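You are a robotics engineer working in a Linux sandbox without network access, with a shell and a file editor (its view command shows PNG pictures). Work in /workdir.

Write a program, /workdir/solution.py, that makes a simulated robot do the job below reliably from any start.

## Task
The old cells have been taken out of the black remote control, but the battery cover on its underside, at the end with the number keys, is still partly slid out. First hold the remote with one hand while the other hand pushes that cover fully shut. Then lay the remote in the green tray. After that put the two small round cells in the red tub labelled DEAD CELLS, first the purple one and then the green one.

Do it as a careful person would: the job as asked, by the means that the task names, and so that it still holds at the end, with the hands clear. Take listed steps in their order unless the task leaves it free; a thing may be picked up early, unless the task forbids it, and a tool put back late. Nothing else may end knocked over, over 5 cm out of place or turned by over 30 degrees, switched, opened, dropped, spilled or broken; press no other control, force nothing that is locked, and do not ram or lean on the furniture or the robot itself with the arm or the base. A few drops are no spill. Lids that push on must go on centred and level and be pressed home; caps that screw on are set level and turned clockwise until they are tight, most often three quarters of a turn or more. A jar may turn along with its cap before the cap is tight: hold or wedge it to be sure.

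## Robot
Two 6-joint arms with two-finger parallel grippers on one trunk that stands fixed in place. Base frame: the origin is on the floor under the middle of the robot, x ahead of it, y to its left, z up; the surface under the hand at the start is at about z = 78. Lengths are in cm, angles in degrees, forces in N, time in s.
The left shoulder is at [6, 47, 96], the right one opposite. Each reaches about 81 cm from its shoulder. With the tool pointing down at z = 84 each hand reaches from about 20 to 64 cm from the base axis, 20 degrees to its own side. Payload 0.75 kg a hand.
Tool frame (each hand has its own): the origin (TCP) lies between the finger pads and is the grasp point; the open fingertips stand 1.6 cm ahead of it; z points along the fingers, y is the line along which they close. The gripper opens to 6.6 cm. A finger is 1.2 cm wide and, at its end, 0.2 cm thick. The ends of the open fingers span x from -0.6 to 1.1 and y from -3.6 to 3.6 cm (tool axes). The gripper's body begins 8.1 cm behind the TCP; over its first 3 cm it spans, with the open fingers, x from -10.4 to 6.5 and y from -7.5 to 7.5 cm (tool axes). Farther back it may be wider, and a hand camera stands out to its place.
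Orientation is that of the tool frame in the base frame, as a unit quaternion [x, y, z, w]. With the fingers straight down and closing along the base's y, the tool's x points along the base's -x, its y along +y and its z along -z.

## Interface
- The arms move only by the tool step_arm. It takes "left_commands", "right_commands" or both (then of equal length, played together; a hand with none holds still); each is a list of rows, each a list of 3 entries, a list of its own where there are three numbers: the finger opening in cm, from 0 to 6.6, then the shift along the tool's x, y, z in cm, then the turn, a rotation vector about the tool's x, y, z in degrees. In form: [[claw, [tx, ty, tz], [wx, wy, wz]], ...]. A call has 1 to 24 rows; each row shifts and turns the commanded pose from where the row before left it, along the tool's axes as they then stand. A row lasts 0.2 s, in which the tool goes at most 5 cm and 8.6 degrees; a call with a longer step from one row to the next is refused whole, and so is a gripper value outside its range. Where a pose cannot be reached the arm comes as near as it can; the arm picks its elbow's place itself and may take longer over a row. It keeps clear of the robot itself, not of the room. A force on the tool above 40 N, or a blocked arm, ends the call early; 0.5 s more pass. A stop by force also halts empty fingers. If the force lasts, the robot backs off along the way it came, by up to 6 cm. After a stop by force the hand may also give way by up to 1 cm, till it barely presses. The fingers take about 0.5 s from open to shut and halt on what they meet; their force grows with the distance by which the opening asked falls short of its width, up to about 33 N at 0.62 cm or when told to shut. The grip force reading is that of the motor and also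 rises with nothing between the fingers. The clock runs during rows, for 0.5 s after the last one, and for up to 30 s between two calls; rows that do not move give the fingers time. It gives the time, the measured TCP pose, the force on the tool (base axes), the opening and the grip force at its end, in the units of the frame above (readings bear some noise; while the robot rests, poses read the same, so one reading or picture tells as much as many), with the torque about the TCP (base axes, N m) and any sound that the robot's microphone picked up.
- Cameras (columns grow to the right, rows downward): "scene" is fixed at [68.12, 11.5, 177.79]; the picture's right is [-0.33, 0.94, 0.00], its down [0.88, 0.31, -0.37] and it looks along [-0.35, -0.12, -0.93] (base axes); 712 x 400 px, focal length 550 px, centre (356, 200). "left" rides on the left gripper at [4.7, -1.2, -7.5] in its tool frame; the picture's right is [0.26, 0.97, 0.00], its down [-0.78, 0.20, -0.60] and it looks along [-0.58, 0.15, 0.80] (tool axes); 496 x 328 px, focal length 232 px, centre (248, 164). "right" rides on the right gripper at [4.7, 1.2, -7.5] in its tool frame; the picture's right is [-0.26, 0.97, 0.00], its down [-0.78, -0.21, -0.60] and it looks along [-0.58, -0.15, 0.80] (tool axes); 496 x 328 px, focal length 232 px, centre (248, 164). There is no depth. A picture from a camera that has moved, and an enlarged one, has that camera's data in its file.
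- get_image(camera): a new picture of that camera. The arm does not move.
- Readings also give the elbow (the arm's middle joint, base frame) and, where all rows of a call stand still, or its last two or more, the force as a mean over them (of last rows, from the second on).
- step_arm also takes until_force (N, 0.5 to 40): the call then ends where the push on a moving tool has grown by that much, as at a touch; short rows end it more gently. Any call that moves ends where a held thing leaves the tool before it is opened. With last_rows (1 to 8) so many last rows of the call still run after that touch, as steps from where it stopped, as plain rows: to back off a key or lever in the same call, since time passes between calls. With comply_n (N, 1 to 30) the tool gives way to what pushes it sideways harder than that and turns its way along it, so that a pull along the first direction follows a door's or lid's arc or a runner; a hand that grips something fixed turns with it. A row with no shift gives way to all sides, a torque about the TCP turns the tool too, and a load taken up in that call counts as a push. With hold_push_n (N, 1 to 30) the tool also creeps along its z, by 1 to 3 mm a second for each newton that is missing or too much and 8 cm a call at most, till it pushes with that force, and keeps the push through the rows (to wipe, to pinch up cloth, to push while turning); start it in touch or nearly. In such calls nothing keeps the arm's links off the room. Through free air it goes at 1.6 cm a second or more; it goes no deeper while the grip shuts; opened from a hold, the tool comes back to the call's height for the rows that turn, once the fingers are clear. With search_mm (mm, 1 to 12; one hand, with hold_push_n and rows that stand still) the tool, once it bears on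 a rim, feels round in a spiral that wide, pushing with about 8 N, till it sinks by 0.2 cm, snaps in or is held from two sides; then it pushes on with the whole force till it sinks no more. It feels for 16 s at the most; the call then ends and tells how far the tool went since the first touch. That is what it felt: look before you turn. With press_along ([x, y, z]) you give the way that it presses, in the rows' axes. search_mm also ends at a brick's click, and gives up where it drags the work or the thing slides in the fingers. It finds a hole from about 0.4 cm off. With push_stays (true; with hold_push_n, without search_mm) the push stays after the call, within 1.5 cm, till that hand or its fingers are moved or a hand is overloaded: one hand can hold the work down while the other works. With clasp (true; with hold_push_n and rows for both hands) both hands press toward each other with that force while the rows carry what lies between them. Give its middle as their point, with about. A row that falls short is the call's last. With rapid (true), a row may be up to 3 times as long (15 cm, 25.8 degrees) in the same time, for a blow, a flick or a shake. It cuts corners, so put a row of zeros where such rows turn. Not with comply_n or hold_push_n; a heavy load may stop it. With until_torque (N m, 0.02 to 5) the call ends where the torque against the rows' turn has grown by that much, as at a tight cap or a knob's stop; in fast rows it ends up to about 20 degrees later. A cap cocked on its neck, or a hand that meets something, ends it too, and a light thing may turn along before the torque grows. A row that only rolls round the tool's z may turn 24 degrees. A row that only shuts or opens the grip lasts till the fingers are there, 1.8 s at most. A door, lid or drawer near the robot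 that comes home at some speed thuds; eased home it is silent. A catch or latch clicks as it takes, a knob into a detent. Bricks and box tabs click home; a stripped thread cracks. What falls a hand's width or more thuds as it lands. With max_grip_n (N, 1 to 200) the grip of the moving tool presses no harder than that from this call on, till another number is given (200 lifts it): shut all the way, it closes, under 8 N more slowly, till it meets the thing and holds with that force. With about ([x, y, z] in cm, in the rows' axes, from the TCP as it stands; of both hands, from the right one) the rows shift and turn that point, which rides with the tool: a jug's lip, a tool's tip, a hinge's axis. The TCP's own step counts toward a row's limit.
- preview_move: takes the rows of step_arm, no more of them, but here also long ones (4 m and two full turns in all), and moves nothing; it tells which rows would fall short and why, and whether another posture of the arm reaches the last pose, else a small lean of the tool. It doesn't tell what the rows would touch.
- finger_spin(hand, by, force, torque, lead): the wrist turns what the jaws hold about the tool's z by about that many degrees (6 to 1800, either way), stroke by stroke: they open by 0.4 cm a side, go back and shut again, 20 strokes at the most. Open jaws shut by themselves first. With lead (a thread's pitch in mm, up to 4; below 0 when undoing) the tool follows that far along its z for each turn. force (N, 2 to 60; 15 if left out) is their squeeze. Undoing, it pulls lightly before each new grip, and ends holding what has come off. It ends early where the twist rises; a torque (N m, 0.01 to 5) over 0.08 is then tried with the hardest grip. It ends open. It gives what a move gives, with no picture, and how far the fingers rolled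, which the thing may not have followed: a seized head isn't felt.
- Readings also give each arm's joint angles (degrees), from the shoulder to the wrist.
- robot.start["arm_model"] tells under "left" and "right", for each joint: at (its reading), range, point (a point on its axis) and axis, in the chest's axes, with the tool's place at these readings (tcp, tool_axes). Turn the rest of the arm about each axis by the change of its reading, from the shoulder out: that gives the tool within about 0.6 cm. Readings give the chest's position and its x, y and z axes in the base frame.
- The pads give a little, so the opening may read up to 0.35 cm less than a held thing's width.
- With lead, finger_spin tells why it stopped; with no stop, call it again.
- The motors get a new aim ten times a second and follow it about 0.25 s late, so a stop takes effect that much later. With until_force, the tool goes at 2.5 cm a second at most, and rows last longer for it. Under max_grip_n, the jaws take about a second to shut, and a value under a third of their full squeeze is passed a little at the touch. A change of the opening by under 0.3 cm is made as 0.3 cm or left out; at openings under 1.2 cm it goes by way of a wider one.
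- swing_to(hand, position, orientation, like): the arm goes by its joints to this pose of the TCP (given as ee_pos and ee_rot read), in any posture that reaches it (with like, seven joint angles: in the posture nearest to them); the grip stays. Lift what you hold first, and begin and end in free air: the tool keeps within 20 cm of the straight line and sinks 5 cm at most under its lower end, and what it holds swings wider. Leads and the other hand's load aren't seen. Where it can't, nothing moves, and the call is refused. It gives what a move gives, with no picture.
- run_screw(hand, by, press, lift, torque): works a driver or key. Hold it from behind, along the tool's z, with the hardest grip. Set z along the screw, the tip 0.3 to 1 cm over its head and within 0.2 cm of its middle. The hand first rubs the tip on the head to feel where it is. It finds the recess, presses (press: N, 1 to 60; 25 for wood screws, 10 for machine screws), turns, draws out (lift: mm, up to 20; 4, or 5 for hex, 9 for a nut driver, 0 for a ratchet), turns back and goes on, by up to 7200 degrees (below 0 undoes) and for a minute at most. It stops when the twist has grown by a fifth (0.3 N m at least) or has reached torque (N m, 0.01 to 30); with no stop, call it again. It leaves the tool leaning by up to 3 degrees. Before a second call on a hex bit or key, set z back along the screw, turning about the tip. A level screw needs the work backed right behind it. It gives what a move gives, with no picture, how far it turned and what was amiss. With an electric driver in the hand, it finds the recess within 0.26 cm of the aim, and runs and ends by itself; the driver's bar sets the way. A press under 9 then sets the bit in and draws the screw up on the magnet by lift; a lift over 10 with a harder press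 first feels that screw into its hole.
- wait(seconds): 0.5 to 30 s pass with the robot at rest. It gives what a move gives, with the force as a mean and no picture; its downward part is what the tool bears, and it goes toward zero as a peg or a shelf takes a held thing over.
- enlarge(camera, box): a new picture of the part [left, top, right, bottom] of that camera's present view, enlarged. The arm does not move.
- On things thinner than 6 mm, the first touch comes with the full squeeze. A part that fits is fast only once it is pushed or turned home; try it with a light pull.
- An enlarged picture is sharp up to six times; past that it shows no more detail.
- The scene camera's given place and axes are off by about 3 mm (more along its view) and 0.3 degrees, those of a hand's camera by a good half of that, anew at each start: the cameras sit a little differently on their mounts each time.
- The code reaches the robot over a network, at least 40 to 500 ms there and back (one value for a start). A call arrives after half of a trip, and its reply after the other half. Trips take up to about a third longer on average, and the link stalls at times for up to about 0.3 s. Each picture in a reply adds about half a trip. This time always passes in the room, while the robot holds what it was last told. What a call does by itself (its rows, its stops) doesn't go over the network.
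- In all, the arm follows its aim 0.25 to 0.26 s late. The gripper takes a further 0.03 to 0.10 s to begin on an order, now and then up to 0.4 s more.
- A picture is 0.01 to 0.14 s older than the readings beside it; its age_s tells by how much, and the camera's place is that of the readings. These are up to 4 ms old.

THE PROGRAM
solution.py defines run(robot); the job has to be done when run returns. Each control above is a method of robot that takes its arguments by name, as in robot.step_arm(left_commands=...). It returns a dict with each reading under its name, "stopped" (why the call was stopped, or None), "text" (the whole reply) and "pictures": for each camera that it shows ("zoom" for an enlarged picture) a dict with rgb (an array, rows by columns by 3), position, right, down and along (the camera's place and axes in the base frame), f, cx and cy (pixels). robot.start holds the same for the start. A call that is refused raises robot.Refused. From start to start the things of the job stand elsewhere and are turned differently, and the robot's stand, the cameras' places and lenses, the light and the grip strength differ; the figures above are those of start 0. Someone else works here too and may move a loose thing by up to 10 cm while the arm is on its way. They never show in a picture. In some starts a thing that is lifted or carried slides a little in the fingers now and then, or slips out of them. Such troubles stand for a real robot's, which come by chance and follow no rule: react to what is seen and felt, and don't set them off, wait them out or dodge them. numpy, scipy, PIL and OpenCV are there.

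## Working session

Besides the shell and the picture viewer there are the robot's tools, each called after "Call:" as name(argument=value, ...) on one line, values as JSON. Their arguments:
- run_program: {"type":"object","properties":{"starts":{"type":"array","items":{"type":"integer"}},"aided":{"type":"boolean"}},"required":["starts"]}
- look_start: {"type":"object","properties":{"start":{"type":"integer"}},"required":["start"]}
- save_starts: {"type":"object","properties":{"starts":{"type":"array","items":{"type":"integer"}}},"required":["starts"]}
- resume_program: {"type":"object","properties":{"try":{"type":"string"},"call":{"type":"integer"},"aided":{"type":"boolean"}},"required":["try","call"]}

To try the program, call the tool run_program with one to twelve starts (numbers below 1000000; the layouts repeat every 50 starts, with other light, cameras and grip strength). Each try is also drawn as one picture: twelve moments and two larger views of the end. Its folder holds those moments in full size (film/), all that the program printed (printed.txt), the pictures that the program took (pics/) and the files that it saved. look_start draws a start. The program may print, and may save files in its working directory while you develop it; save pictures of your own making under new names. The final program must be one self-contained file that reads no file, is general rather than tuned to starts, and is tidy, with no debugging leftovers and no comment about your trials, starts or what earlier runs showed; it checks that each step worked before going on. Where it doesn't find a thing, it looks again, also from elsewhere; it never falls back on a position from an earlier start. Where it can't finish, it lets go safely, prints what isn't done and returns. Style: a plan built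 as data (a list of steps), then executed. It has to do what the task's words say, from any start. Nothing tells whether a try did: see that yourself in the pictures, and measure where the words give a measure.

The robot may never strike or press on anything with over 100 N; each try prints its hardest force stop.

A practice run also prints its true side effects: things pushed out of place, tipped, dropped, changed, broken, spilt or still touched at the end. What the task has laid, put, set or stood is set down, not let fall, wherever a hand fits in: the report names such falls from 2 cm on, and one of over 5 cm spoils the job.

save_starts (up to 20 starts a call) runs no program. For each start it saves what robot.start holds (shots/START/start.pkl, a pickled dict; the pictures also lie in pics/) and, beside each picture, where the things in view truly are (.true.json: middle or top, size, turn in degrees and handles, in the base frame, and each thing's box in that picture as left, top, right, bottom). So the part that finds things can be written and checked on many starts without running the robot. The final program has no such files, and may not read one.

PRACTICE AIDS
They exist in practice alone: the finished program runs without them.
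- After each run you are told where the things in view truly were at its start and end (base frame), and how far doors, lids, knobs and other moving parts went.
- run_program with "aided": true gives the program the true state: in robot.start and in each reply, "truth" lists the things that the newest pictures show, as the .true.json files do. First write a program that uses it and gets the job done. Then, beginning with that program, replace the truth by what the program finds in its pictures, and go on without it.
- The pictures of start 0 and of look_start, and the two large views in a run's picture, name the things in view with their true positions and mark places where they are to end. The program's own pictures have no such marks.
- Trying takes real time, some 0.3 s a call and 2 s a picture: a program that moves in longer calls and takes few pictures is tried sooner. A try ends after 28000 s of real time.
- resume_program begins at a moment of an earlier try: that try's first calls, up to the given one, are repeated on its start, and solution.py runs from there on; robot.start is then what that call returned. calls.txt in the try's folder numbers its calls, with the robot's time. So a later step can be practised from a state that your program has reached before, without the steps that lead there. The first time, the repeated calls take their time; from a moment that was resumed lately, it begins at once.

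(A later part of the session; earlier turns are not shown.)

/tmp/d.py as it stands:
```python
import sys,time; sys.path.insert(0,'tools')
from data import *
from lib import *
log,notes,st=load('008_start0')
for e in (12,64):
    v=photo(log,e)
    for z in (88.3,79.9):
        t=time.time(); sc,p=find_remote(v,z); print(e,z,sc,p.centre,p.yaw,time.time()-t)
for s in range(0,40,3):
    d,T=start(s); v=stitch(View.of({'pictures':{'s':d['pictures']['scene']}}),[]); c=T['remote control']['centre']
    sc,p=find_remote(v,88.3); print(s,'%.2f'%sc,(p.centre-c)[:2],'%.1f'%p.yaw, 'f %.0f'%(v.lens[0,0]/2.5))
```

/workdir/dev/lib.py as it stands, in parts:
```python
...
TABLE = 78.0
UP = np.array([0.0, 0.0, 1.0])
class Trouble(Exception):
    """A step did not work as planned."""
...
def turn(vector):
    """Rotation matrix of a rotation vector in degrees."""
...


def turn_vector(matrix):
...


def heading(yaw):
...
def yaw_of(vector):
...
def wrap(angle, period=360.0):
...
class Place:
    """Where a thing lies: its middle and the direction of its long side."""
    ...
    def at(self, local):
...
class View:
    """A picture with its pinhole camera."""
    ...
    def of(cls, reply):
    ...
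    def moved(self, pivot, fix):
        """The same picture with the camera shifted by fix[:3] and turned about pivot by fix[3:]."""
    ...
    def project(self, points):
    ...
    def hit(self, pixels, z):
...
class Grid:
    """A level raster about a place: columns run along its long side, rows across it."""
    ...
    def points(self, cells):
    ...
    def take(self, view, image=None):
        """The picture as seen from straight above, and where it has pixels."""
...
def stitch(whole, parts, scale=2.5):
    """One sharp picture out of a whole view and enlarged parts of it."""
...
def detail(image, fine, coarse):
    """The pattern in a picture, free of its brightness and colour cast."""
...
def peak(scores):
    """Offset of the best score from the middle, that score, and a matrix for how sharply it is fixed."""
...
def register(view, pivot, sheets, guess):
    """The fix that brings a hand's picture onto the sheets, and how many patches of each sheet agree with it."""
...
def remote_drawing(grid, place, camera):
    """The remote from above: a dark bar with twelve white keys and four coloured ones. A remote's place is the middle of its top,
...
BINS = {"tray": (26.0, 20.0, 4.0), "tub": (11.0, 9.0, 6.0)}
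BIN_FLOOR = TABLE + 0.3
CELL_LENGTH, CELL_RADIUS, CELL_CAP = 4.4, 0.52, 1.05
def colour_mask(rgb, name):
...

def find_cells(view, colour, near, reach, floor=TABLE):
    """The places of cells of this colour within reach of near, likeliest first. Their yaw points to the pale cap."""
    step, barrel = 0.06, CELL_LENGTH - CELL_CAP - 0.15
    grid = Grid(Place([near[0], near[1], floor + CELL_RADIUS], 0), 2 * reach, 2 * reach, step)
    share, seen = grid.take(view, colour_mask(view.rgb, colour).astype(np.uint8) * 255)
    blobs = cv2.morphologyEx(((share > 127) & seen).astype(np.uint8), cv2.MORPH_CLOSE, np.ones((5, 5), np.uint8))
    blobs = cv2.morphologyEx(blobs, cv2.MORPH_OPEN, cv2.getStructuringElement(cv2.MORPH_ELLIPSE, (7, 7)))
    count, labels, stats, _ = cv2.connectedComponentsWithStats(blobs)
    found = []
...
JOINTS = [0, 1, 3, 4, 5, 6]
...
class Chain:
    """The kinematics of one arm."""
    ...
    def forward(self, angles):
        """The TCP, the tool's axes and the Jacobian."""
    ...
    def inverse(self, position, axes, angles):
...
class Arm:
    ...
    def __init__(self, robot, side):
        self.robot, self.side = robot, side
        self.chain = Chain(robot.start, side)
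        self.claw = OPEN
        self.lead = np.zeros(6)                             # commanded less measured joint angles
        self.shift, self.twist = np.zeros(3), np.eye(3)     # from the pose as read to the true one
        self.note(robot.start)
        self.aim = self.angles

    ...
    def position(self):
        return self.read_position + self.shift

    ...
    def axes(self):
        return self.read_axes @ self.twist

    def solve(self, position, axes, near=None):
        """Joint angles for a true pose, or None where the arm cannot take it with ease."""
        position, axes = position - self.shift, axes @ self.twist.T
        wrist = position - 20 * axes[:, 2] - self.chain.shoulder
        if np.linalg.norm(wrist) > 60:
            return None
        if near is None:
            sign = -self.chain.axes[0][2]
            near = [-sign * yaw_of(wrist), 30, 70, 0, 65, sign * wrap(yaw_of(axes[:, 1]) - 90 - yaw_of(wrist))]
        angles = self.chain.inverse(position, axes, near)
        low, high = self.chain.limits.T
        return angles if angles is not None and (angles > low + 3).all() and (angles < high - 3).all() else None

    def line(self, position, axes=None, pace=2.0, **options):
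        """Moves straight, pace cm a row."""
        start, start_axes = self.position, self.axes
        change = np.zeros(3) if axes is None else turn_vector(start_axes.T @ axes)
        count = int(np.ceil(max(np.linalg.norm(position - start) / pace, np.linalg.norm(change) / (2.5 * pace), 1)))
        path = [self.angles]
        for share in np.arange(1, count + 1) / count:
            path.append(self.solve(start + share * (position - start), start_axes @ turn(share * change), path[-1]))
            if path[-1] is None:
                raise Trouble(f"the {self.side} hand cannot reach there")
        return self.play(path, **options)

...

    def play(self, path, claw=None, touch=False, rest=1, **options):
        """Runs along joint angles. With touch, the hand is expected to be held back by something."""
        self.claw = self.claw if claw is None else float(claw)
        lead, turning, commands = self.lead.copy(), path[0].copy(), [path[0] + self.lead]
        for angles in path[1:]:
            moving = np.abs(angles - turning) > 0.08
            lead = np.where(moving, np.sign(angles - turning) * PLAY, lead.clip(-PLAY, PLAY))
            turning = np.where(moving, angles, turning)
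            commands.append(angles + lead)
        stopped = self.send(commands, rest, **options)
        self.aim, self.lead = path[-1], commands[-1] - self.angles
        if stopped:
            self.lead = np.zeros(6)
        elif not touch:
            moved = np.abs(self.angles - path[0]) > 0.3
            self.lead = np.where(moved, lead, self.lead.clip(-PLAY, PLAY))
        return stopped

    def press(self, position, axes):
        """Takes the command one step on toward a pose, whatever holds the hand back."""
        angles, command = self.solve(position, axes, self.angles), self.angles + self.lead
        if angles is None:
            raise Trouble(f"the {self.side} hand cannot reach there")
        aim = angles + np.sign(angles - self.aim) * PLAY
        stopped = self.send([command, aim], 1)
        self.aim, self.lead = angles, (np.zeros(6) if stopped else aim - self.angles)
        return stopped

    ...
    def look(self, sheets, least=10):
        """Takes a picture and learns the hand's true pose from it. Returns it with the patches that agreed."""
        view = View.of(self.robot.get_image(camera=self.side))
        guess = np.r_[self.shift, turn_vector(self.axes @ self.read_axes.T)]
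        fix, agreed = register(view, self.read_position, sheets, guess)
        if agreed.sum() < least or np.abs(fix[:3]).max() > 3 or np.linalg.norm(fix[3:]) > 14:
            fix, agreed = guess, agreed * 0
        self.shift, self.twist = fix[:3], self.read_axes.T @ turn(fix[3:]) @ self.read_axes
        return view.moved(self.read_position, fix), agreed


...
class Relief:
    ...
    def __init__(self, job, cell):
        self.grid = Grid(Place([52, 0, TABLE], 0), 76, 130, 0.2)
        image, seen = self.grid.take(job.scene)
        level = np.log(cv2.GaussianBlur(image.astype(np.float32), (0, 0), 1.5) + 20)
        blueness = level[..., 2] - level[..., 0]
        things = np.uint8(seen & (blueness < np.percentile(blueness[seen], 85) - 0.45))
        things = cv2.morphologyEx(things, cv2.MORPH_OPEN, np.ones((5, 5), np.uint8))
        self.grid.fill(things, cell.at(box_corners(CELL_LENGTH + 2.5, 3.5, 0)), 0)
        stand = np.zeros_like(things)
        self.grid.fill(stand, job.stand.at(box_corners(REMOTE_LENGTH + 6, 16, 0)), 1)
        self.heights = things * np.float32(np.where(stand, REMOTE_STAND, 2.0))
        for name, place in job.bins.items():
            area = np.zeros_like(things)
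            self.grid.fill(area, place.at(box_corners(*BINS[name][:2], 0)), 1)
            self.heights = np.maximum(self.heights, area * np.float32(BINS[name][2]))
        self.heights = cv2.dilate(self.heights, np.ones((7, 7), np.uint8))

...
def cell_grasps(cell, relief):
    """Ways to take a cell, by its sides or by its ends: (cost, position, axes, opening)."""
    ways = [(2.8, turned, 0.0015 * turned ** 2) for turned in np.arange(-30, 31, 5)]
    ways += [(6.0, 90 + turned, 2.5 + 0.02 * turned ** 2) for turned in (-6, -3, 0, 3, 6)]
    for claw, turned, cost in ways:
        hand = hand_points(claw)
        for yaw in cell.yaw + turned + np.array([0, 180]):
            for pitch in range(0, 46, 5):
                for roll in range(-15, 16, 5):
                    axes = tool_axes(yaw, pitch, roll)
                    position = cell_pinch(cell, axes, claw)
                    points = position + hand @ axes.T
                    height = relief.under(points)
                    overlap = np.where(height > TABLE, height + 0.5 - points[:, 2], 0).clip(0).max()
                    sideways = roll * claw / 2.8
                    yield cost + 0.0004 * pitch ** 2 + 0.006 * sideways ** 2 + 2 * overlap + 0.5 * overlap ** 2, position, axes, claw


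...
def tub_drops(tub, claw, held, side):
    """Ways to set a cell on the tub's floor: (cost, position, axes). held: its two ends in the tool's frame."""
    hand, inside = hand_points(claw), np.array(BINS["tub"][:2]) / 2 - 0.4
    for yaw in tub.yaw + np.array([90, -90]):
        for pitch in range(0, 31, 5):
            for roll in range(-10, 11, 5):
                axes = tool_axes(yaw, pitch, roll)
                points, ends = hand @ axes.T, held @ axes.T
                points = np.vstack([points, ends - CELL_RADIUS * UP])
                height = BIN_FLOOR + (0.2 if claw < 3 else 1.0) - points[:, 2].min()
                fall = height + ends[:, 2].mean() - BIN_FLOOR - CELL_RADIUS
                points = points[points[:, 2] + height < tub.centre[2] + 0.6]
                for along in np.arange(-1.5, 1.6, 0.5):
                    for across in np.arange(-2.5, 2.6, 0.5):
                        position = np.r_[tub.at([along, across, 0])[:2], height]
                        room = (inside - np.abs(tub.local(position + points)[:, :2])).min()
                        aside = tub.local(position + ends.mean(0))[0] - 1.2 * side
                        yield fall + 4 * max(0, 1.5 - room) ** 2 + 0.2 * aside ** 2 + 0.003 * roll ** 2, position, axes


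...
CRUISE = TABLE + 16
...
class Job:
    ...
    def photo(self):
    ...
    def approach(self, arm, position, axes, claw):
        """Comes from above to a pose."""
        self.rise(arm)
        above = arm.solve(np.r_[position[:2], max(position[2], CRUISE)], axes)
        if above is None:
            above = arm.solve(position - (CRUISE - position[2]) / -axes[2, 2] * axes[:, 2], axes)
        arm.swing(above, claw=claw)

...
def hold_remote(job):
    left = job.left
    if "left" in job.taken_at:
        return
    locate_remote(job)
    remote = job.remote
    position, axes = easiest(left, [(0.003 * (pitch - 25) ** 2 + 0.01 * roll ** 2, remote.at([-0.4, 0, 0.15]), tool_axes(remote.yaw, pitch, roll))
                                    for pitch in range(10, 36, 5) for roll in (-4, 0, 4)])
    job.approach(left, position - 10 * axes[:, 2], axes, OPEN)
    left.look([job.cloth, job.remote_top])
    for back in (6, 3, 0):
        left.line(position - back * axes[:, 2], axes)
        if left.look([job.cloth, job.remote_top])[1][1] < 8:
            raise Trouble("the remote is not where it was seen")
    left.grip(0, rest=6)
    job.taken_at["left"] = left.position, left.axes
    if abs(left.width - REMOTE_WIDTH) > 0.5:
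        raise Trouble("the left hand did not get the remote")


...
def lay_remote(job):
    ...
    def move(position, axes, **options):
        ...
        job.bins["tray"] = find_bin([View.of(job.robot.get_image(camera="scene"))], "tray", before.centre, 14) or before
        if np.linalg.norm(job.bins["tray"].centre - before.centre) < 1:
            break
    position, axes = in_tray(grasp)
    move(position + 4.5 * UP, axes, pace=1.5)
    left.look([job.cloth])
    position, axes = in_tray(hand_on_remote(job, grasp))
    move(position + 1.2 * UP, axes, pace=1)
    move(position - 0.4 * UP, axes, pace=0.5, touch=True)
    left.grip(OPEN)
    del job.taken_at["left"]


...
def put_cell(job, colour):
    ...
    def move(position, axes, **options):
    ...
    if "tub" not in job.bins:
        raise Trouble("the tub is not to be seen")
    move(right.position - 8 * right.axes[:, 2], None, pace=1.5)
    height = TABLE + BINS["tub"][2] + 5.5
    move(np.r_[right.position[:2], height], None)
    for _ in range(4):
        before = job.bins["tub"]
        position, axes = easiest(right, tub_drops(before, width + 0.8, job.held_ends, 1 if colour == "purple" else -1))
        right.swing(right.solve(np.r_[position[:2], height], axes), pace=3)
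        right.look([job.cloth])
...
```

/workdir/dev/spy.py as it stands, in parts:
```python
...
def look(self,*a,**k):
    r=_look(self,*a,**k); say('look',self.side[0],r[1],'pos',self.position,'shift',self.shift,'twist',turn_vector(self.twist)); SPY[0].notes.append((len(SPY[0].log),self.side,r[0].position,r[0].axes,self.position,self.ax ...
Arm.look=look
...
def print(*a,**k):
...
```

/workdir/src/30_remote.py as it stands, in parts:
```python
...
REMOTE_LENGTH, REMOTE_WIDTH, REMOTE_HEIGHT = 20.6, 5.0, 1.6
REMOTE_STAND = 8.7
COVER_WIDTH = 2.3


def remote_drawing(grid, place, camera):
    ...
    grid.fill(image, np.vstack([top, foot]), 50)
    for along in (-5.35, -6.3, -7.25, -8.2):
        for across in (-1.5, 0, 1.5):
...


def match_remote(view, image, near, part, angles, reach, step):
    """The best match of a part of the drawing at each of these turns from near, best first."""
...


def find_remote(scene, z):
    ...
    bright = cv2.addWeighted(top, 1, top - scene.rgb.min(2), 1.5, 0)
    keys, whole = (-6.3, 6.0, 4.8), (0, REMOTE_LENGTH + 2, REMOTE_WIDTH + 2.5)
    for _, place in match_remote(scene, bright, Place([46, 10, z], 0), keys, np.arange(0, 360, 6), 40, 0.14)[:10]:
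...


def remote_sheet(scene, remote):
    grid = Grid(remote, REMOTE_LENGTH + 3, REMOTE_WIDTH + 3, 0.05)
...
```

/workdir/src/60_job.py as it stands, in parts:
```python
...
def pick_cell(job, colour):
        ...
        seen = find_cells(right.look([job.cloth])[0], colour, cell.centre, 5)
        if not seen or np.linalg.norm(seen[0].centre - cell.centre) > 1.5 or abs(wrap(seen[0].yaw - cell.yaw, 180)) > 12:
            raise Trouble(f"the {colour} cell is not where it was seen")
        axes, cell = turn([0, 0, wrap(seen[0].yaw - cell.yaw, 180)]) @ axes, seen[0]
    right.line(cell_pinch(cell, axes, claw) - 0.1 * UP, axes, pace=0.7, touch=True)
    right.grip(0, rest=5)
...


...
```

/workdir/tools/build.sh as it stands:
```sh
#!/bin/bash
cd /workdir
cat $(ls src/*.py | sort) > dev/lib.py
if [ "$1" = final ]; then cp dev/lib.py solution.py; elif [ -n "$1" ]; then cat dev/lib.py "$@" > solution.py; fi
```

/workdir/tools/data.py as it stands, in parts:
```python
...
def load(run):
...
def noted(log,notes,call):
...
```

View /workdir/view/a.png

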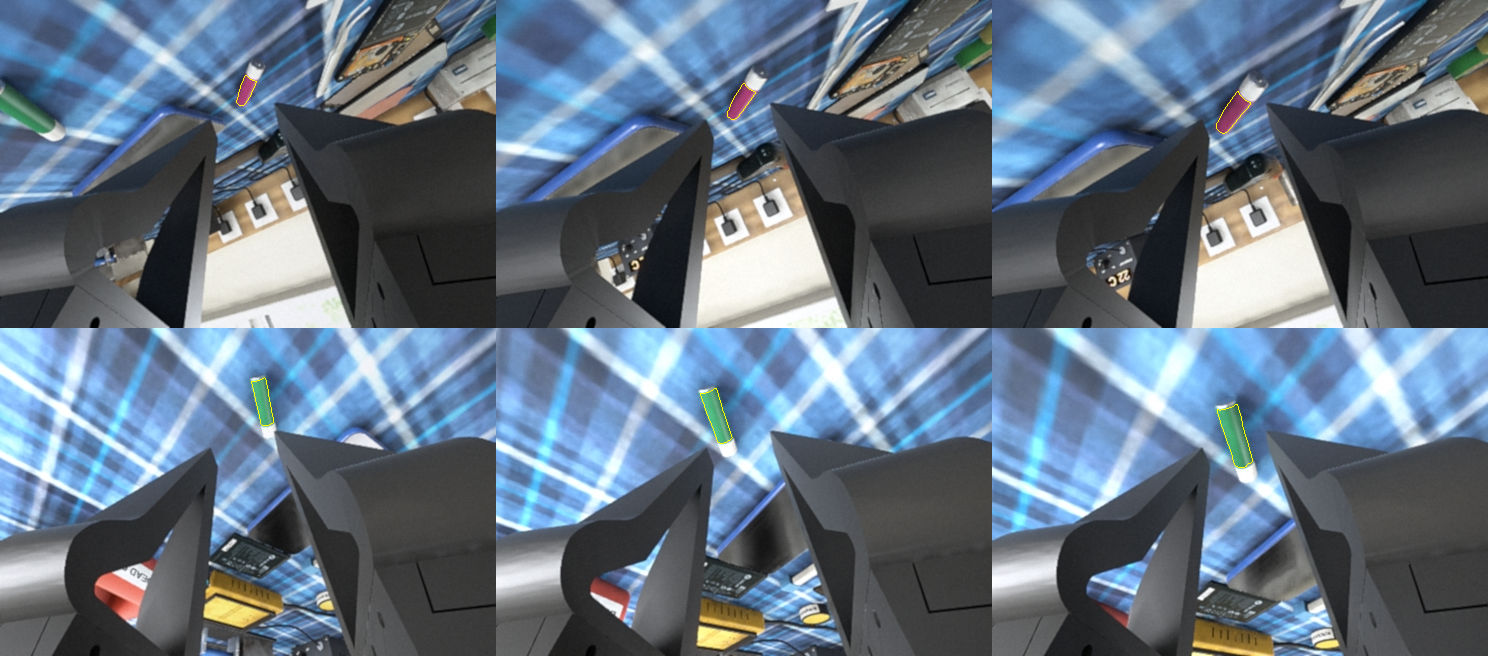

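```bash
cd /workdir; cat > /tmp/f.py <<'E'
import sys,time; sys.path.insert(0,'tools')
from data import *
from lib import *
run=sys.argv[1]
log,notes,st=load(run)
for c,side,cp,ca,p,ax in notes:
    r=[l[2] for l in log[:c] if l[0]=='step_arm'][-1]
    ch=Chain(st,side); q=np.array(r[side+'_joint angles'])[JOINTS]
    q=ch.inverse(np.array(r[side+'_ee_pos']),Rotation.from_quat(r[side+'_ee_rot']).as_matrix(),q); q2=ch.inverse(p,ax,q)
    if q2 is not None: print(c,side[0],np.round(q,0),q2-q,r[side+'_contact_force'],p-r[side+'_ee_pos'])
E
python /tmp/f.py 009_start1
```

```text
14 l [ 34.  40.  52.  21.  76. -59.] [-1.29  1.54 -2.87  3.03  1.43  1.42] [-19.8, 11.7, -4.0] [ 0.7  -0.09  0.45]
16 l [ 37.  40.  57.  18.  69. -60.] [-1.35  1.56 -2.9   3.01  1.6   1.34] [5.0, -3.7, 5.5] [ 0.76 -0.08  0.36]
18 l [ 38.  42.  57.  19.  66. -61.] [-1.28  1.43 -2.79  2.91  1.53  1.37] [-17.4, 14.0, -0.7] [ 0.76 -0.09  0.4 ]
20 l [ 39.  46.  56.  19.  64. -60.] [-1.25  1.57 -3.19  2.59  1.85  1.5 ] [-17.0, 15.3, 1.0] [ 0.82 -0.06  0.4 ]
24 r [ 29.  33.  68.  26.  69. 112.] [ 1.56 -1.83  3.06 -3.65 -5.34 -0.97] [-16.7, -9.9, -1.7] [ 0.18  0.26 -0.19]
26 r [ 30.  38.  67.  31.  66. 111.] [ 1.55 -1.74  3.04 -3.55 -5.37 -1.18] [-18.0, -10.4, 0.5] [ 0.12  0.23 -0.34]
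28 r [ 30.  42.  68.  32.  62. 110.] [ 1.6  -1.57  2.8  -3.62 -5.23 -1.06] [-1.3, -1.9, 4.9] [ 0.09  0.27 -0.34]
37 r [ 31.  44.  61.  31.  65. 113.] [ 1.59 -1.88  3.36 -3.55 -5.5  -1.22] [23.1, 14.3, -2.3] [ 0.06  0.3  -0.29]
47 l [   7.   25.  102.   28.   53. -103.] [-0.96  1.59 -3.08  1.55  3.17  2.06] [2.5, -0.2, 4.9] [ 0.82 -0.06  0.4 ]
67 r [ 45.  45.  55. -40.  59.  90.] [ 1.97 -1.39  2.5  -4.47 -4.21  1.03] [-16.6, -16.5, 1.1] [-0.52  1.98  1.09]
69 r [ 43.  49.  65. -46.  48. 100.] [ 1.94 -1.33  2.59 -4.85 -4.39  1.4 ] [2.6, 3.8, 5.0] [-0.69  2.27  0.83]
71 r [ 39.  51.  67. -48.  37.  94.] [ 1.88 -1.35  2.65 -5.28 -4.43  1.68] [-0.4, 0.8, 4.4] [-0.91  2.4   0.79]
73 r [ 37.  55.  62. -46.  34.  89.] [ 1.88 -1.56  3.13 -5.91 -4.64  2.21] [-14.9, -9.7, 5.6] [-0.99  2.4   0.83]
90 r [ 42.  42.  62. -39.  53.  73.] [ 2.05 -2.37  4.05 -5.01 -5.04  1.94] [-16.6, -14.1, -0.2] [-0.82  1.94  1.2 ]
92 r [ 41.  48.  67. -43.  44.  80.] [ 1.91 -1.29  2.55 -4.9  -4.44  1.4 ] [-1.5, -0.5, 5.4] [-0.69  2.23  0.8 ]
94 r [ 38.  50.  67. -44.  36.  75.] [ 1.93 -1.33  2.65 -5.56 -4.35  1.87] [-12.1, -7.8, 4.6] [-0.87  2.31  0.82]
96 r [ 38.  57.  58. -43.  40.  75.] [ 1.93 -1.61  3.36 -5.78 -4.75  2.15] [-15.0, -12.0, 5.3] [-0.81  2.3   0.83]
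103 r [  5.  33.  77. -11.  82. 128.] [ 1.47 -1.12  1.85 -4.57 -4.31 -0.01] [14.9, 1.6, -4.7] [ 0.93 -0.2   0.15]
105 r [  9.  31.  79. -12.  85. 130.] [ 1.33 -1.13  1.75 -4.18 -4.26 -0.19] [19.0, 2.5, -4.3] [ 0.95 -0.18  0.13]
112 r [  9.  30.  78. -12.  86. 127.] [ 1.22 -1.25  1.84 -4.02 -4.38 -0.27] [2.1, -0.4, -8.0] [ 0.95 -0.21  0.16]
128 r [ 34.  58.  23.  -5. 106.  75.] [  1.78  -6.98  13.56  -3.74 -10.51   0.57] [14.2, 8.1, 4.7] [-0.    0.48  0.02]
130 r [31. 50. 44. -1. 88. 73.] [ 1.71 -2.72  7.05 -4.   -6.21 -0.08] [-10.8, -5.1, -5.6] [-0.4   0.09 -0.94]
132 r [31. 54. 45. -0. 82. 73.] [ 1.73 -2.49  4.7  -3.93 -6.18 -0.11] [3.5, 2.7, 4.6] [0.33 0.69 0.14]
134 r [30. 54. 50. -1. 78. 74.] [ 1.68 -2.    3.82 -3.82 -5.73 -0.15] [4.4, 4.0, 4.7] [0.4 0.7 0.1]
140 r [  1.  25.  87.   2.  71. 118.] [ 1.03 -1.22  1.64 -4.07 -4.23 -0.65] [19.1, 0.6, -2.0] [ 0.73 -0.48  0.16]
142 r [  4.  28.  83.  -1.  75. 122.] [ 1.17 -1.3   1.93 -4.13 -4.48 -0.49] [-18.4, -1.5, -1.4] [ 0.75 -0.37  0.08]
149 r [  3.  28.  83.  -0.  75. 120.] [ 1.04 -1.2   1.66 -3.97 -4.27 -0.63] [-0.3, 0.1, -8.0] [ 0.8  -0.42  0.13]
```

```bash
cd /workdir; cat > /tmp/g.py <<'E'
import sys,time; sys.path.insert(0,'tools')
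from data import *
from lib import *
for run in sys.argv[1:]:
  log,notes,st=load(run)
  for S in ('left','right'):
    D=[]
    for c,side,cp,ca,p,ax in notes:
        if side!=S: continue
        r=[l[2] for l in log[:c] if l[0]=='step_arm'][-1]
        ch=Chain(st,side); q=np.array(r[side+'_joint angles'])[JOINTS]; rp=np.array(r[side+'_ee_pos']); ra=Rotation.from_quat(r[side+'_ee_rot']).as_matrix()
        q=ch.inverse(rp,ra,q); D.append((c,q,rp,ra,p,ax))
    for a,b in zip(D,D[1:]):
        if np.abs(a[1]-b[1]).max()<12: continue
        e1=np.r_[b[2]+a[4]-a[2]-b[4], turn_vector(b[3]@a[3].T@a[5]@b[5].T)]
        J=ch.forward(a[1])[2]; err=np.r_[a[4]-a[2],turn_vector(a[5]@a[3].T)]; W=1/np.array([.4,.4,.4,1,1,1.])
        o=np.linalg.solve((J.T*W**2)@J+np.diag(1/np.array([2,2,2,4,4,4.])**2),J.T@(W**2*err))
        pa,xa,_=ch.forward(a[1]+o); pb,xb,_=ch.forward(b[1]+o)
        e2=np.r_[pb+a[4]-pa-b[4], turn_vector(xb@xa.T@a[5]@b[5].T)]
        print(run,S[0],a[0],b[0],'now',e1,'joint',e2)
E
python /tmp/g.py 009_start1 008_start0
```

```text
009_start1 l 20 47 now [ 0.  0.  0. -0. -0.  0.] joint [ 0.22  0.06  0.01  0.04 -1.38  1.02]
009_start1 r 37 67 now [ 0.57 -1.68 -1.38  0.11  1.16  0.24] joint [ 0.23 -0.42 -0.07 -0.05  0.21  0.64]
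009_start1 r 73 90 now [-0.17  0.46 -0.37  0.04  2.23  1.47] joint [ 0.12  0.05 -0.27 -0.39  0.51  0.45]
009_start1 r 96 103 now [-1.74  2.5   0.67 -0.39  2.96  1.61] joint [-0.3   0.61 -0.03  0.27  0.98  0.36]
009_start1 r 112 128 now [ 0.95 -0.69  0.14  4.69  1.22  0.59] joint [ 0.78 -0.06  0.26  0.28  0.32 -0.5 ]
009_start1 r 128 130 now [ 0.4   0.39  0.97  1.53 -1.95 -0.97] joint [ 0.43  0.33  0.93  1.27 -1.73  0.13]
009_start1 r 134 140 now [-0.33  1.18 -0.06 -1.74  3.5  -0.25] joint [-0.15  0.48 -0.21 -0.21  0.37  0.11]
008_start0 l 20 47 now [ 0.  0.  0.  0.  0. -0.] joint [-0.32  0.01  0.09 -0.2   1.47 -1.14]
008_start0 l 47 76 now [-0.14 -0.12  0.    0.28  0.17 -0.01] joint [ 0.05 -0.52  0.27 -1.3  -1.02  0.69]
```

```bash
cd /workdir; python - <<'E'
s=open('src/50_arm.py').read()
s=s.replace('''        self.shift, self.twist = np.zeros(3), np.eye(3)     # from the pose as read to the true one
''','''        self.offset = np.zeros(6)                           # true less measured joint angles
        self.shift, self.twist = np.zeros(3), np.eye(3)     # what the offsets leave unexplained
''')
s=s.replace("return self.read_position + self.shift","return self.chain.forward(self.angles + self.offset)[0] + self.shift")
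s=s.replace("return self.read_axes @ self.twist","return self.chain.forward(self.angles + self.offset)[1] @ self.twist")
s=s.replace('''        angles = self.chain.inverse(position, axes, near)
        low, high = self.chain.limits.T
        return angles if angles is not None and (angles > low + 3).all() and (angles < high - 3).all() else None
''','''        angles = self.chain.inverse(position, axes, near + self.offset)
        if angles is None:
            return None
        angles, (low, high) = angles - self.offset, self.chain.limits.T
        return angles if (angles > low + 3).all() and (angles < high - 3).all() else None

    def reach(self, position, axes, near=None):
        angles = self.solve(position, axes, near)
        if angles is None:
            raise Trouble(f"the {self.side} hand cannot reach there")
        return angles
''')
a=s.index('    def line('); b=s.index('    def play(')
s=s[:a]+'''    def shares(self, angles, pace):
        """How far along the way to these joint angles each row ends: about pace cm a row, easing in and out."""
        distance = np.linalg.norm(self.chain.forward(angles)[0] - self.read_position)
        count = int(np.ceil(1.4 * max(distance / pace, np.abs(angles - self.angles).max() / (2 * pace), 1)))
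        return (1 - np.cos(np.linspace(0, np.pi, count + 1)[1:])) / 2

    def line(self, position, axes=None, pace=2.0, **options):
        """Moves straight to a pose."""
        start, start_axes, path = self.position, self.axes, [self.angles]
        axes = start_axes if axes is None else axes
        change = turn_vector(start_axes.T @ axes)
        for share in self.shares(self.reach(position, axes, self.angles), pace):
            path.append(self.reach(start + share * (position - start), start_axes @ turn(share * change), path[-1]))
        return self.play(path, **options)

    def swing(self, angles, pace=4.0, **options):
        """Moves by the joints."""
        path = [self.angles + share * (angles - self.angles) for share in self.shares(angles, pace)]
        return self.play([self.angles] + path, **options)

'''+s[b:]
s=s.replace('''        angles, command = self.solve(position, axes, self.angles), self.angles + self.lead
        if angles is None:
            raise Trouble(f"the {self.side} hand cannot reach there")
''','''        angles, command = self.reach(position, axes, self.angles), self.angles + self.lead
''')
a=s.index('        guess = np.r_[self.shift, turn_vector')
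s=s[:a]+'''        guess = np.r_[self.position - self.read_position, turn_vector(self.axes @ self.read_axes.T)]
        fix, agreed = register(view, self.read_position, sheets, guess)
        if agreed.sum() < least or np.linalg.norm(fix[:3] - guess[:3]) > 4 or np.linalg.norm(fix[3:]) > 16:
            return view.moved(self.read_position, guess), agreed * 0
        weights, prior = np.array([2.5, 2.5, 2.5, 1, 1, 1]), np.diag([0.5, 0.5, 0.5, 0.25, 0.25, 0.25])
        jacobian = self.chain.forward(self.angles)[2] * weights[:, None]
        self.offset = np.linalg.solve(jacobian.T @ jacobian + prior ** 2, jacobian.T @ (weights * fix))
        tcp, tool, _ = self.chain.forward(self.angles + self.offset)
        self.shift, self.twist = self.read_position + fix[:3] - tcp, tool.T @ turn(fix[3:]) @ self.read_axes
        return view.moved(self.read_position, fix), agreed
'''
s=s.replace("near = [-sign * yaw_of(wrist), 30, 70, 0, 65, sign * wrap(yaw_of(axes[:, 1]) - 90 - yaw_of(wrist))]","near = np.array([-sign * yaw_of(wrist), 30, 70, 0, 65, sign * wrap(yaw_of(axes[:, 1]) - 90 - yaw_of(wrist))])")
open('src/50_arm.py','w').write(s)

s=open('src/30_remote.py').read()
a=s.index('    keys, whole ='); b=s.index('def remote_sheet')
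s=s[:a]+'''    keys, whole = (KEYS, 5.6, 4.8), (0, REMOTE_LENGTH + 2, REMOTE_WIDTH + 2.5)
    for _, rough in match_remote(scene, bright, Place([46, 10, z], 0), keys, np.arange(0, 180, 5), 40, 0.14)[:5]:
        for place in (rough, Place(rough.at([2 * KEYS, 0, 0]), rough.yaw + 180)):
            for angles, reach in ((np.arange(-5, 5.1, 1), 1.2), (np.arange(-0.8, 0.9, 0.2), 0.5)):
                score, place = (match_remote(scene, bright, place, whole, angles, reach, 0.07) or [(0, place)])[0]
            score += (match_remote(scene, bright, place, keys, [0], 0.5, 0.07) or [(0, place)])[0][0]
            best = max(best, (score / 2, place), key=lambda match: match[0])
    return best


'''+s[b:]
s=s.replace("COVER_WIDTH = 2.3\n","COVER_WIDTH = 2.3\nKEYS = -6.78    # the middle of the white keys, along the remote\n")
s=s.replace("for along in (-5.35, -6.3, -7.25, -8.2):","for along in KEYS + 0.95 * np.arange(-1.5, 2):")
open('src/30_remote.py','w').write(s)

s=open('src/40_things.py').read()
a=s.index('def find_cells')
s=s[:a]+'''def outline_shape(outline):
    """The middle, direction and size (length and width) of a level outline."""
    m = cv2.moments(np.float32(outline[:, :2] - outline[0, :2]))
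    spread, ways = np.linalg.eigh(np.array([[m["mu20"], m["mu11"]], [m["mu11"], m["mu02"]]]) / m["m00"])
    return outline[0] + [m["m10"] / m["m00"], m["m01"] / m["m00"], 0], yaw_of(ways[:, 1]), np.sqrt(12 * spread[::-1])


def barrel_outline(cell, view):
    """The outline that a cell's coloured barrel shows to a camera, carried to the height of its axis."""
    axis, angles = heading(cell.yaw), np.radians(np.arange(-90, 91, 15))[:, None]
    side = np.cross(axis, view.position - cell.centre)
    side /= np.linalg.norm(side)
    arc = CELL_RADIUS * (np.cos(angles) * np.cross(side, axis) + np.sin(angles) * side)
    ends = cell.at([[0.15 - CELL_LENGTH / 2, 0, 0], [CELL_LENGTH / 2 - CELL_CAP, 0, 0]])
    return view.hit(view.project(np.vstack([ends[0] + arc, ends[1] + arc[::-1]])), cell.centre[2])


def find_cells(view, colour, near, reach, floor=TABLE):
    """The places of cells of this colour within reach of near, likeliest first. Their yaw points to the pale cap."""
    grid = Grid(Place([near[0], near[1], floor + CELL_RADIUS], 0), 2 * reach, 2 * reach, 0.05)
    share, seen = grid.take(view, colour_mask(view.rgb, colour).astype(np.uint8) * 255)
    blobs = cv2.morphologyEx(((share > 127) & seen).astype(np.uint8), cv2.MORPH_CLOSE, np.ones((7, 7), np.uint8))
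    blobs = cv2.morphologyEx(blobs, cv2.MORPH_OPEN, cv2.getStructuringElement(cv2.MORPH_ELLIPSE, (7, 7)))
    found = []
    for contour in cv2.findContours(blobs, cv2.RETR_EXTERNAL, cv2.CHAIN_APPROX_NONE)[0]:
        if not 1.2 < cv2.contourArea(contour) * grid.step ** 2 < 12:
            continue
        middle, direction, size = outline_shape(grid.points(contour[:, 0]))
        ends = [Grid(Place(middle + sign * heading(direction) * (size[0] / 2 + 0.5), direction), 0.6, 0.6, 0.1).take(view)[0]
                for sign in (1, -1)]
        paleness = [end[..., :2].min(2).mean() for end in ends]
        cell = Place(middle, direction if paleness[0] > paleness[1] else direction + 180)
        for _ in range(8):
            drawn = outline_shape(barrel_outline(cell, view))
            cell = Place(cell.centre + middle - drawn[0], cell.yaw + 0.8 * wrap(direction - drawn[1], 180))
        misfit = np.abs(np.log(size / drawn[2])) / [0.3, 0.6]
        if misfit.max() < 1:
            found.append((misfit.sum(), cell))
    return [cell for _, cell in sorted(found, key=lambda match: match[0])]
'''
s=s.replace("BIN_FLOOR = TABLE + 0.3","BIN_FLOOR = TABLE + 0.35")
open('src/40_things.py','w').write(s)

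s=open('src/60_job.py').read()
s=s.replace("ways = [(2.8, turned,","ways = [(2.8 + abs(turned) / 16, turned,")
s=s.replace("sideways = roll * claw / 2.8","sideways = roll if claw < 5 else 2 * roll")
s=s.replace("4 * max(0, 1.5 - room) ** 2 + 0.2 * aside ** 2","4 * max(0, 1.1 - room) ** 2 + 0.5 * aside ** 2")
s=s.replace("remote.at([-0.4, 0, 0.15])","remote.at([-0.4, 0, 0.25])")
s=s.replace("move(position - 0.4 * UP, axes, pace=0.5, touch=True)","move(position - 0.1 * UP, axes, pace=0.5, touch=True)")
s=s.replace("above = arm.solve(position - (CRUISE","above = arm.reach(position - (CRUISE")
s=s.replace("right.swing(right.solve(","right.swing(right.reach(")
s=s.replace('''        things = np.uint8(seen & (blueness < np.percentile(blueness[seen], 85) - 0.45))
''','''        things = np.uint8(seen & ((blueness < np.percentile(blueness[seen], 85) - 0.45)
                                  | (level[..., 2] < np.percentile(level[..., 2][seen], 85) - 1.2)))
''')
open('src/60_job.py','w').write(s)
s=open('dev/spy.py').read()
s=s.replace("'shift',self.shift,'twist',turn_vector(self.twist))","'fix',self.position-self.read_position,'off',self.offset)")
open('dev/spy.py','w').write(s)
E
tools/build.sh dev/spy.py; python tools/t_things.py; python /tmp/d.py; cat > /tmp/e.py <<'E'
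import sys,time; sys.path.insert(0,'tools')
from data import *
from lib import *
log,notes,st=load('009_start1')
for c,col in ((67,'purple'),(69,'purple'),(71,'purple'),(73,'purple'),(92,'purple'),(94,'purple'),(96,'purple'),(130,'green'),(132,'green'),(134,'green')):
    v=noted(log,notes,c); print(c,[(p.centre,round(p.yaw,1)) for p in find_cells(v,col,(60,-15),10)])
for c,col in ((112,'purple'),(149,'purple'),(149,'green')):
    v=noted(log,notes,c); print(c,[(p.centre,round(p.yaw,1)) for p in find_cells(v,col,(51,-44),8,BIN_FLOOR)])
E
python /tmp/e.py
```

```text
0.6222188472747803
tray [0.   0.15 0.  ] [0.25 0.3  0.  ]
tub [-0.07 -0.14  0.  ] [0.28 0.32 1.  ]
purple [-0.01  0.02  0.15] [0.28 0.24 1.04]
green [-0.06  0.02  0.47] [0.26 0.22 1.15]
12 88.3 0.30008242279291153 [46.97 37.   88.3 ] 2.8 1.515615701675415
12 79.9 0.3555595427751541 [27.84 24.57 79.9 ] 1.1999999999999997 1.7491228580474854
64 88.3 0.39203107357025146 [88.13 12.62 88.3 ] 114.6 1.8474953174591064
64 79.9 0.6122496873140335 [42.79 28.98 79.9 ] 268.6 1.8420987129211426
0 0.39 [44.1  13.32] 114.8 f 550
3 0.38 [17.16 27.  ] 90.4 f 434
6 0.73 [-0.14 -0.5 ] 269.8 f 464
9 0.64 [-0.08 -0.42] 269.8 f 550
12 0.68 [0.24 0.14] 269.6 f 550
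15 0.35 [17.27 26.93] 92.4 f 466
18 0.35 [36.38 11.19] 8.4 f 394
21 0.37 [24.94 26.34] 89.4 f 416
24 0.70 [ 0.01 -0.03] 269.8 f 550
27 0.70 [0.32 0.15] 269.4 f 471
30 0.44 [-31.08 -37.1 ] 89.4 f 550
33 0.36 [24.53  9.55] 184.2 f 418
36 0.36 [-28.35   1.89] 130.4 f 550
39 0.42 [-10.8   39.93] -1.4 f 397
67 [(array([ 65.54, -10.92,  78.52]), 132.8)]
69 [(array([ 65.53, -10.91,  78.52]), 131.2)]
71 [(array([ 65.55, -10.91,  78.52]), 129.8)]
73 [(array([ 65.55, -10.91,  78.52]), 128.9)]
92 [(array([ 65.22, -11.12,  78.52]), 149.8)]
94 [(array([ 65.16, -11.05,  78.52]), 144.3)]
96 []
130 [(array([ 55.1 , -18.48,  78.52]), 319.9)]
132 [(array([ 55.11, -18.49,  78.52]), 319.8)]
134 [(array([ 55.12, -18.49,  78.52]), 320.1)]
112 [(array([ 50.19, -45.69,  78.87]), 68.4)]
149 [(array([ 47.46, -44.98,  78.87]), 78.7)]
149 [(array([ 51.66, -44.71,  78.87]), 246.9)]
```

```bash
cd /workdir; cat > /tmp/h.py <<'E'
import sys,time; sys.path.insert(0,'tools')
from data import *
from lib import *
cases=[]
log,notes,st=load('008_start0'); cases+=[(photo(log,12),Place([44.77,-.36,88.3],270)),(photo(log,64),Place([42.8,29,79.9],268.6))]
log,notes,st=load('009_start1'); cases+=[(photo(log,12),Place([50,4.3,88.3],270)),(photo(log,64),Place([48.1,34,79.9],271))]
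del log
for s in (2,3,18,21,33,34,36,23):
    d,T=start(s); cases.append((stitch(View.of({'pictures':{'s':d['pictures']['scene']}}),[]),Place(np.r_[T['remote control']['centre'][:2],88.3],270)))
def M(view,image,z,part,angles,step,fine,spread):
    out=[]; middle,length,width=part
    for yaw in angles:
        place=Place([46,10,z],yaw); window=Place(place.at([middle,0,0]),yaw); e=int(round(2/step))
        dr=detail(remote_drawing(Grid(window,length+4,width+4,step),place,view.position),fine/step,spread/step)[e:-e,e:-e]
        grid=Grid(window,length+76,width+76,step)
        f=peak(cv2.matchTemplate(detail(grid.take(view,image)[0],fine/step,spread/step),dr,cv2.TM_CCOEFF_NORMED))
        if f: out.append((f[1],Place(place.centre+grid.points(grid.middle+f[0])-window.centre,yaw)))
    return out
for name,part,step,fine,spread in (('whole',(0,22.6,7.5),.25,.2,4),('whole2',(0,22.6,7.5),.25,.2,1.5),('inner',(0,20.2,4.8),.2,.16,2),('half',(-5,12.5,7.5),.2,.16,2),('halfin',(-5,10.4,4.8),.2,.16,2)):
    R=[]; t=time.time()
    for v,tp in cases:
        top=v.rgb.max(2); b=cv2.GaussianBlur(cv2.addWeighted(top,1,top-v.rgb.min(2),1.5,0),(0,0),1.0)
        o=M(v,b,tp.centre[2],part,np.arange(2,360,4),step,fine,spread)
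        ok=lambda p: np.linalg.norm(p.at([KEYS,0,0])-tp.at([KEYS,0,0]))<3
        R.append((max([s for s,p in o if ok(p) and abs(wrap(p.yaw-tp.yaw))<8]+[0]),max(s for s,p in o if not ok(p))))
    print(name,'%.1fs'%((time.time()-t)/len(cases)),np.array(R).T)
E
python /tmp/h.py
```

```text
whole 1.0s [[0.65 0.57 0.68 0.56 0.74 0.64 0.7  0.73 0.71 0.   0.   0.66]
 [0.63 0.57 0.59 0.62 0.67 0.66 0.64 0.71 0.64 0.71 0.67 0.59]]
whole2 0.7s [[0.55 0.56 0.6  0.51 0.6  0.56 0.59 0.6  0.58 0.54 0.52 0.53]
 [0.52 0.52 0.49 0.48 0.5  0.47 0.48 0.53 0.51 0.51 0.51 0.5 ]]
inner 1.1s [[0.   0.55 0.67 0.64 0.   0.67 0.   0.7  0.71 0.   0.   0.65]
 [0.73 0.73 0.75 0.76 0.74 0.72 0.77 0.69 0.71 0.75 0.72 0.75]]
half 0.9s [[0.66 0.57 0.73 0.63 0.73 0.72 0.68 0.75 0.74 0.67 0.68 0.72]
 [0.58 0.61 0.56 0.58 0.61 0.56 0.57 0.59 0.56 0.6  0.58 0.6 ]]
halfin 0.9s [[0.   0.68 0.76 0.75 0.   0.79 0.   0.8  0.79 0.   0.74 0.76]
 [0.82 0.82 0.77 0.83 0.81 0.78 0.83 0.8  0.78 0.78 0.76 0.78]]
```

```bash
cd /workdir; python - <<'E'
s=open('src/30_remote.py').read()
a=s.index('def match_remote'); b=s.index('def remote_sheet')
s=s[:a]+'''def match_remote(view, image, near, part, angles, reach, step, spread):
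    """Matches (score, place) of a part of the drawing at each of these turns from near, best first."""
    (middle, length, width), edge, matches = part, int(round(2 / step)), []
    fine = max(0.8, 0.08 / step)
    for yaw in near.yaw + np.asarray(angles, float):
        place = Place(near.centre, yaw)
        window = Place(place.at([middle, 0, 0]), yaw)
        drawing = detail(remote_drawing(Grid(window, length + 4, width + 4, step), place, view.position), fine, spread / step)
        grid = Grid(window, length + 2 * reach, width + 2 * reach, step)
        scores = cv2.matchTemplate(detail(grid.take(view, image)[0], fine, spread / step),
                                   drawing[edge:-edge, edge:-edge], cv2.TM_CCOEFF_NORMED)
        for _ in range(4 if reach > 10 else 1):
            found = peak(scores)
            if found is not None:
                matches.append((found[1], Place(place.centre + grid.points(grid.middle + found[0]) - window.centre, yaw)))
            cv2.circle(scores, cv2.minMaxLoc(scores)[3], int(6 / step), 0, -1)
    return sorted(matches, key=lambda match: -match[0])


def find_remote(view, z):
    """How well the remote is seen with its top at this height, and its place."""
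    top, tried, best = view.rgb.max(2), [], (0, None)
    bright = cv2.addWeighted(top, 1, top - view.rgb.min(2), 1.5, 0)
    half, keys, whole = (-5, 12.5, 7.5), (KEYS, 5.6, 4.8), (0, REMOTE_LENGTH + 2, REMOTE_WIDTH + 2.5)
    for _, place in match_remote(view, cv2.GaussianBlur(bright, (0, 0), 1), Place([46, 10, z], 0), half, range(0, 360, 4), 38, 0.2, 2):
        if len(tried) == 10 or any(np.linalg.norm(place.centre - other) < 4 for other in tried):
            continue
        tried.append(place.centre)
        for angles, reach in ((np.arange(-6, 6.1, 1), 1.5), (np.arange(-0.8, 0.9, 0.2), 0.5)):
            score, place = (match_remote(view, bright, place, whole, angles, reach, 0.07, 0.6) or [(0, place)])[0]
        score += (match_remote(view, bright, place, keys, [0], 0.5, 0.07, 0.6) or [(0, place)])[0][0]
        best = max(best, (score / 2, place), key=lambda match: match[0])
    return best


'''+s[b:]
open('src/30_remote.py','w').write(s)

s=open('src/60_job.py').read()
s=s.replace('''        if not seen or np.linalg.norm(seen[0].centre - cell.centre) > 1.5 or abs(wrap(seen[0].yaw - cell.yaw, 180)) > 12:
            raise Trouble(f"the {colour} cell is not where it was seen")
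        axes, cell = turn([0, 0, wrap(seen[0].yaw - cell.yaw, 180)]) @ axes, seen[0]
''','''        if not seen or np.linalg.norm(seen[0].centre - cell.centre) > 1.5 or abs(wrap(seen[0].yaw - cell.yaw, 180)) > 12:
            raise Trouble(f"the {colour} cell is not where it was seen")
        cell = Place(seen[0].centre, cell.yaw)
''')
open('src/60_job.py','w').write(s)
E
tools/build.sh dev/spy.py; sed -i 's/range(0,40,3)/range(0,40)/; s/; print(s,.%.2f.%sc.*/; e=(p.centre-c)[:2]; print(s,"%.2f"%sc,"" if np.abs(e).max()<1.2 else "BAD",end=" | ")/' /tmp/d.py; python /tmp/d.py
```

```text
12 88.3 0.6374933421611786 [44.75 -0.37 88.3 ] 270.2 2.5538759231567383
12 79.9 0.46461324393749237 [42.61  0.15 79.9 ] 270.6 2.6142489910125732
64 88.3 0.4674941301345825 [45.09 26.9  88.3 ] 269.4 2.580779790878296
64 79.9 0.6104539036750793 [42.79 28.98 79.9 ] 268.6 2.3568036556243896
0 0.67  | 1 0.70  | 2 0.61  | 3 0.67  | 4 0.35 BAD | 5 0.66  | 6 0.73  | 7 0.58  | 8 0.69  | 9 0.64  | 10 0.69  | 11 0.67  | 12 0.67  | 13 0.72  | 14 0.36 BAD | 15 0.32 BAD | 16 0.35 BAD | 17 0.66  | 18 0.69  | 19 0.43 BAD | 20 0.67  | 21 0.64  | 22 0.66  | 23 0.63  | 24 0.70  | 25 0.68  | 26 0.60  | 27 0.70  | 28 0.70  | 29 0.70  | 30 0.33 BAD | 31 0.72  | 32 0.34 BAD | 33 0.63  | 34 0.63  | 35 0.32 BAD | 36 0.61  | 37 0.63  | 38 0.68  | 39 0.36 BAD | 
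```

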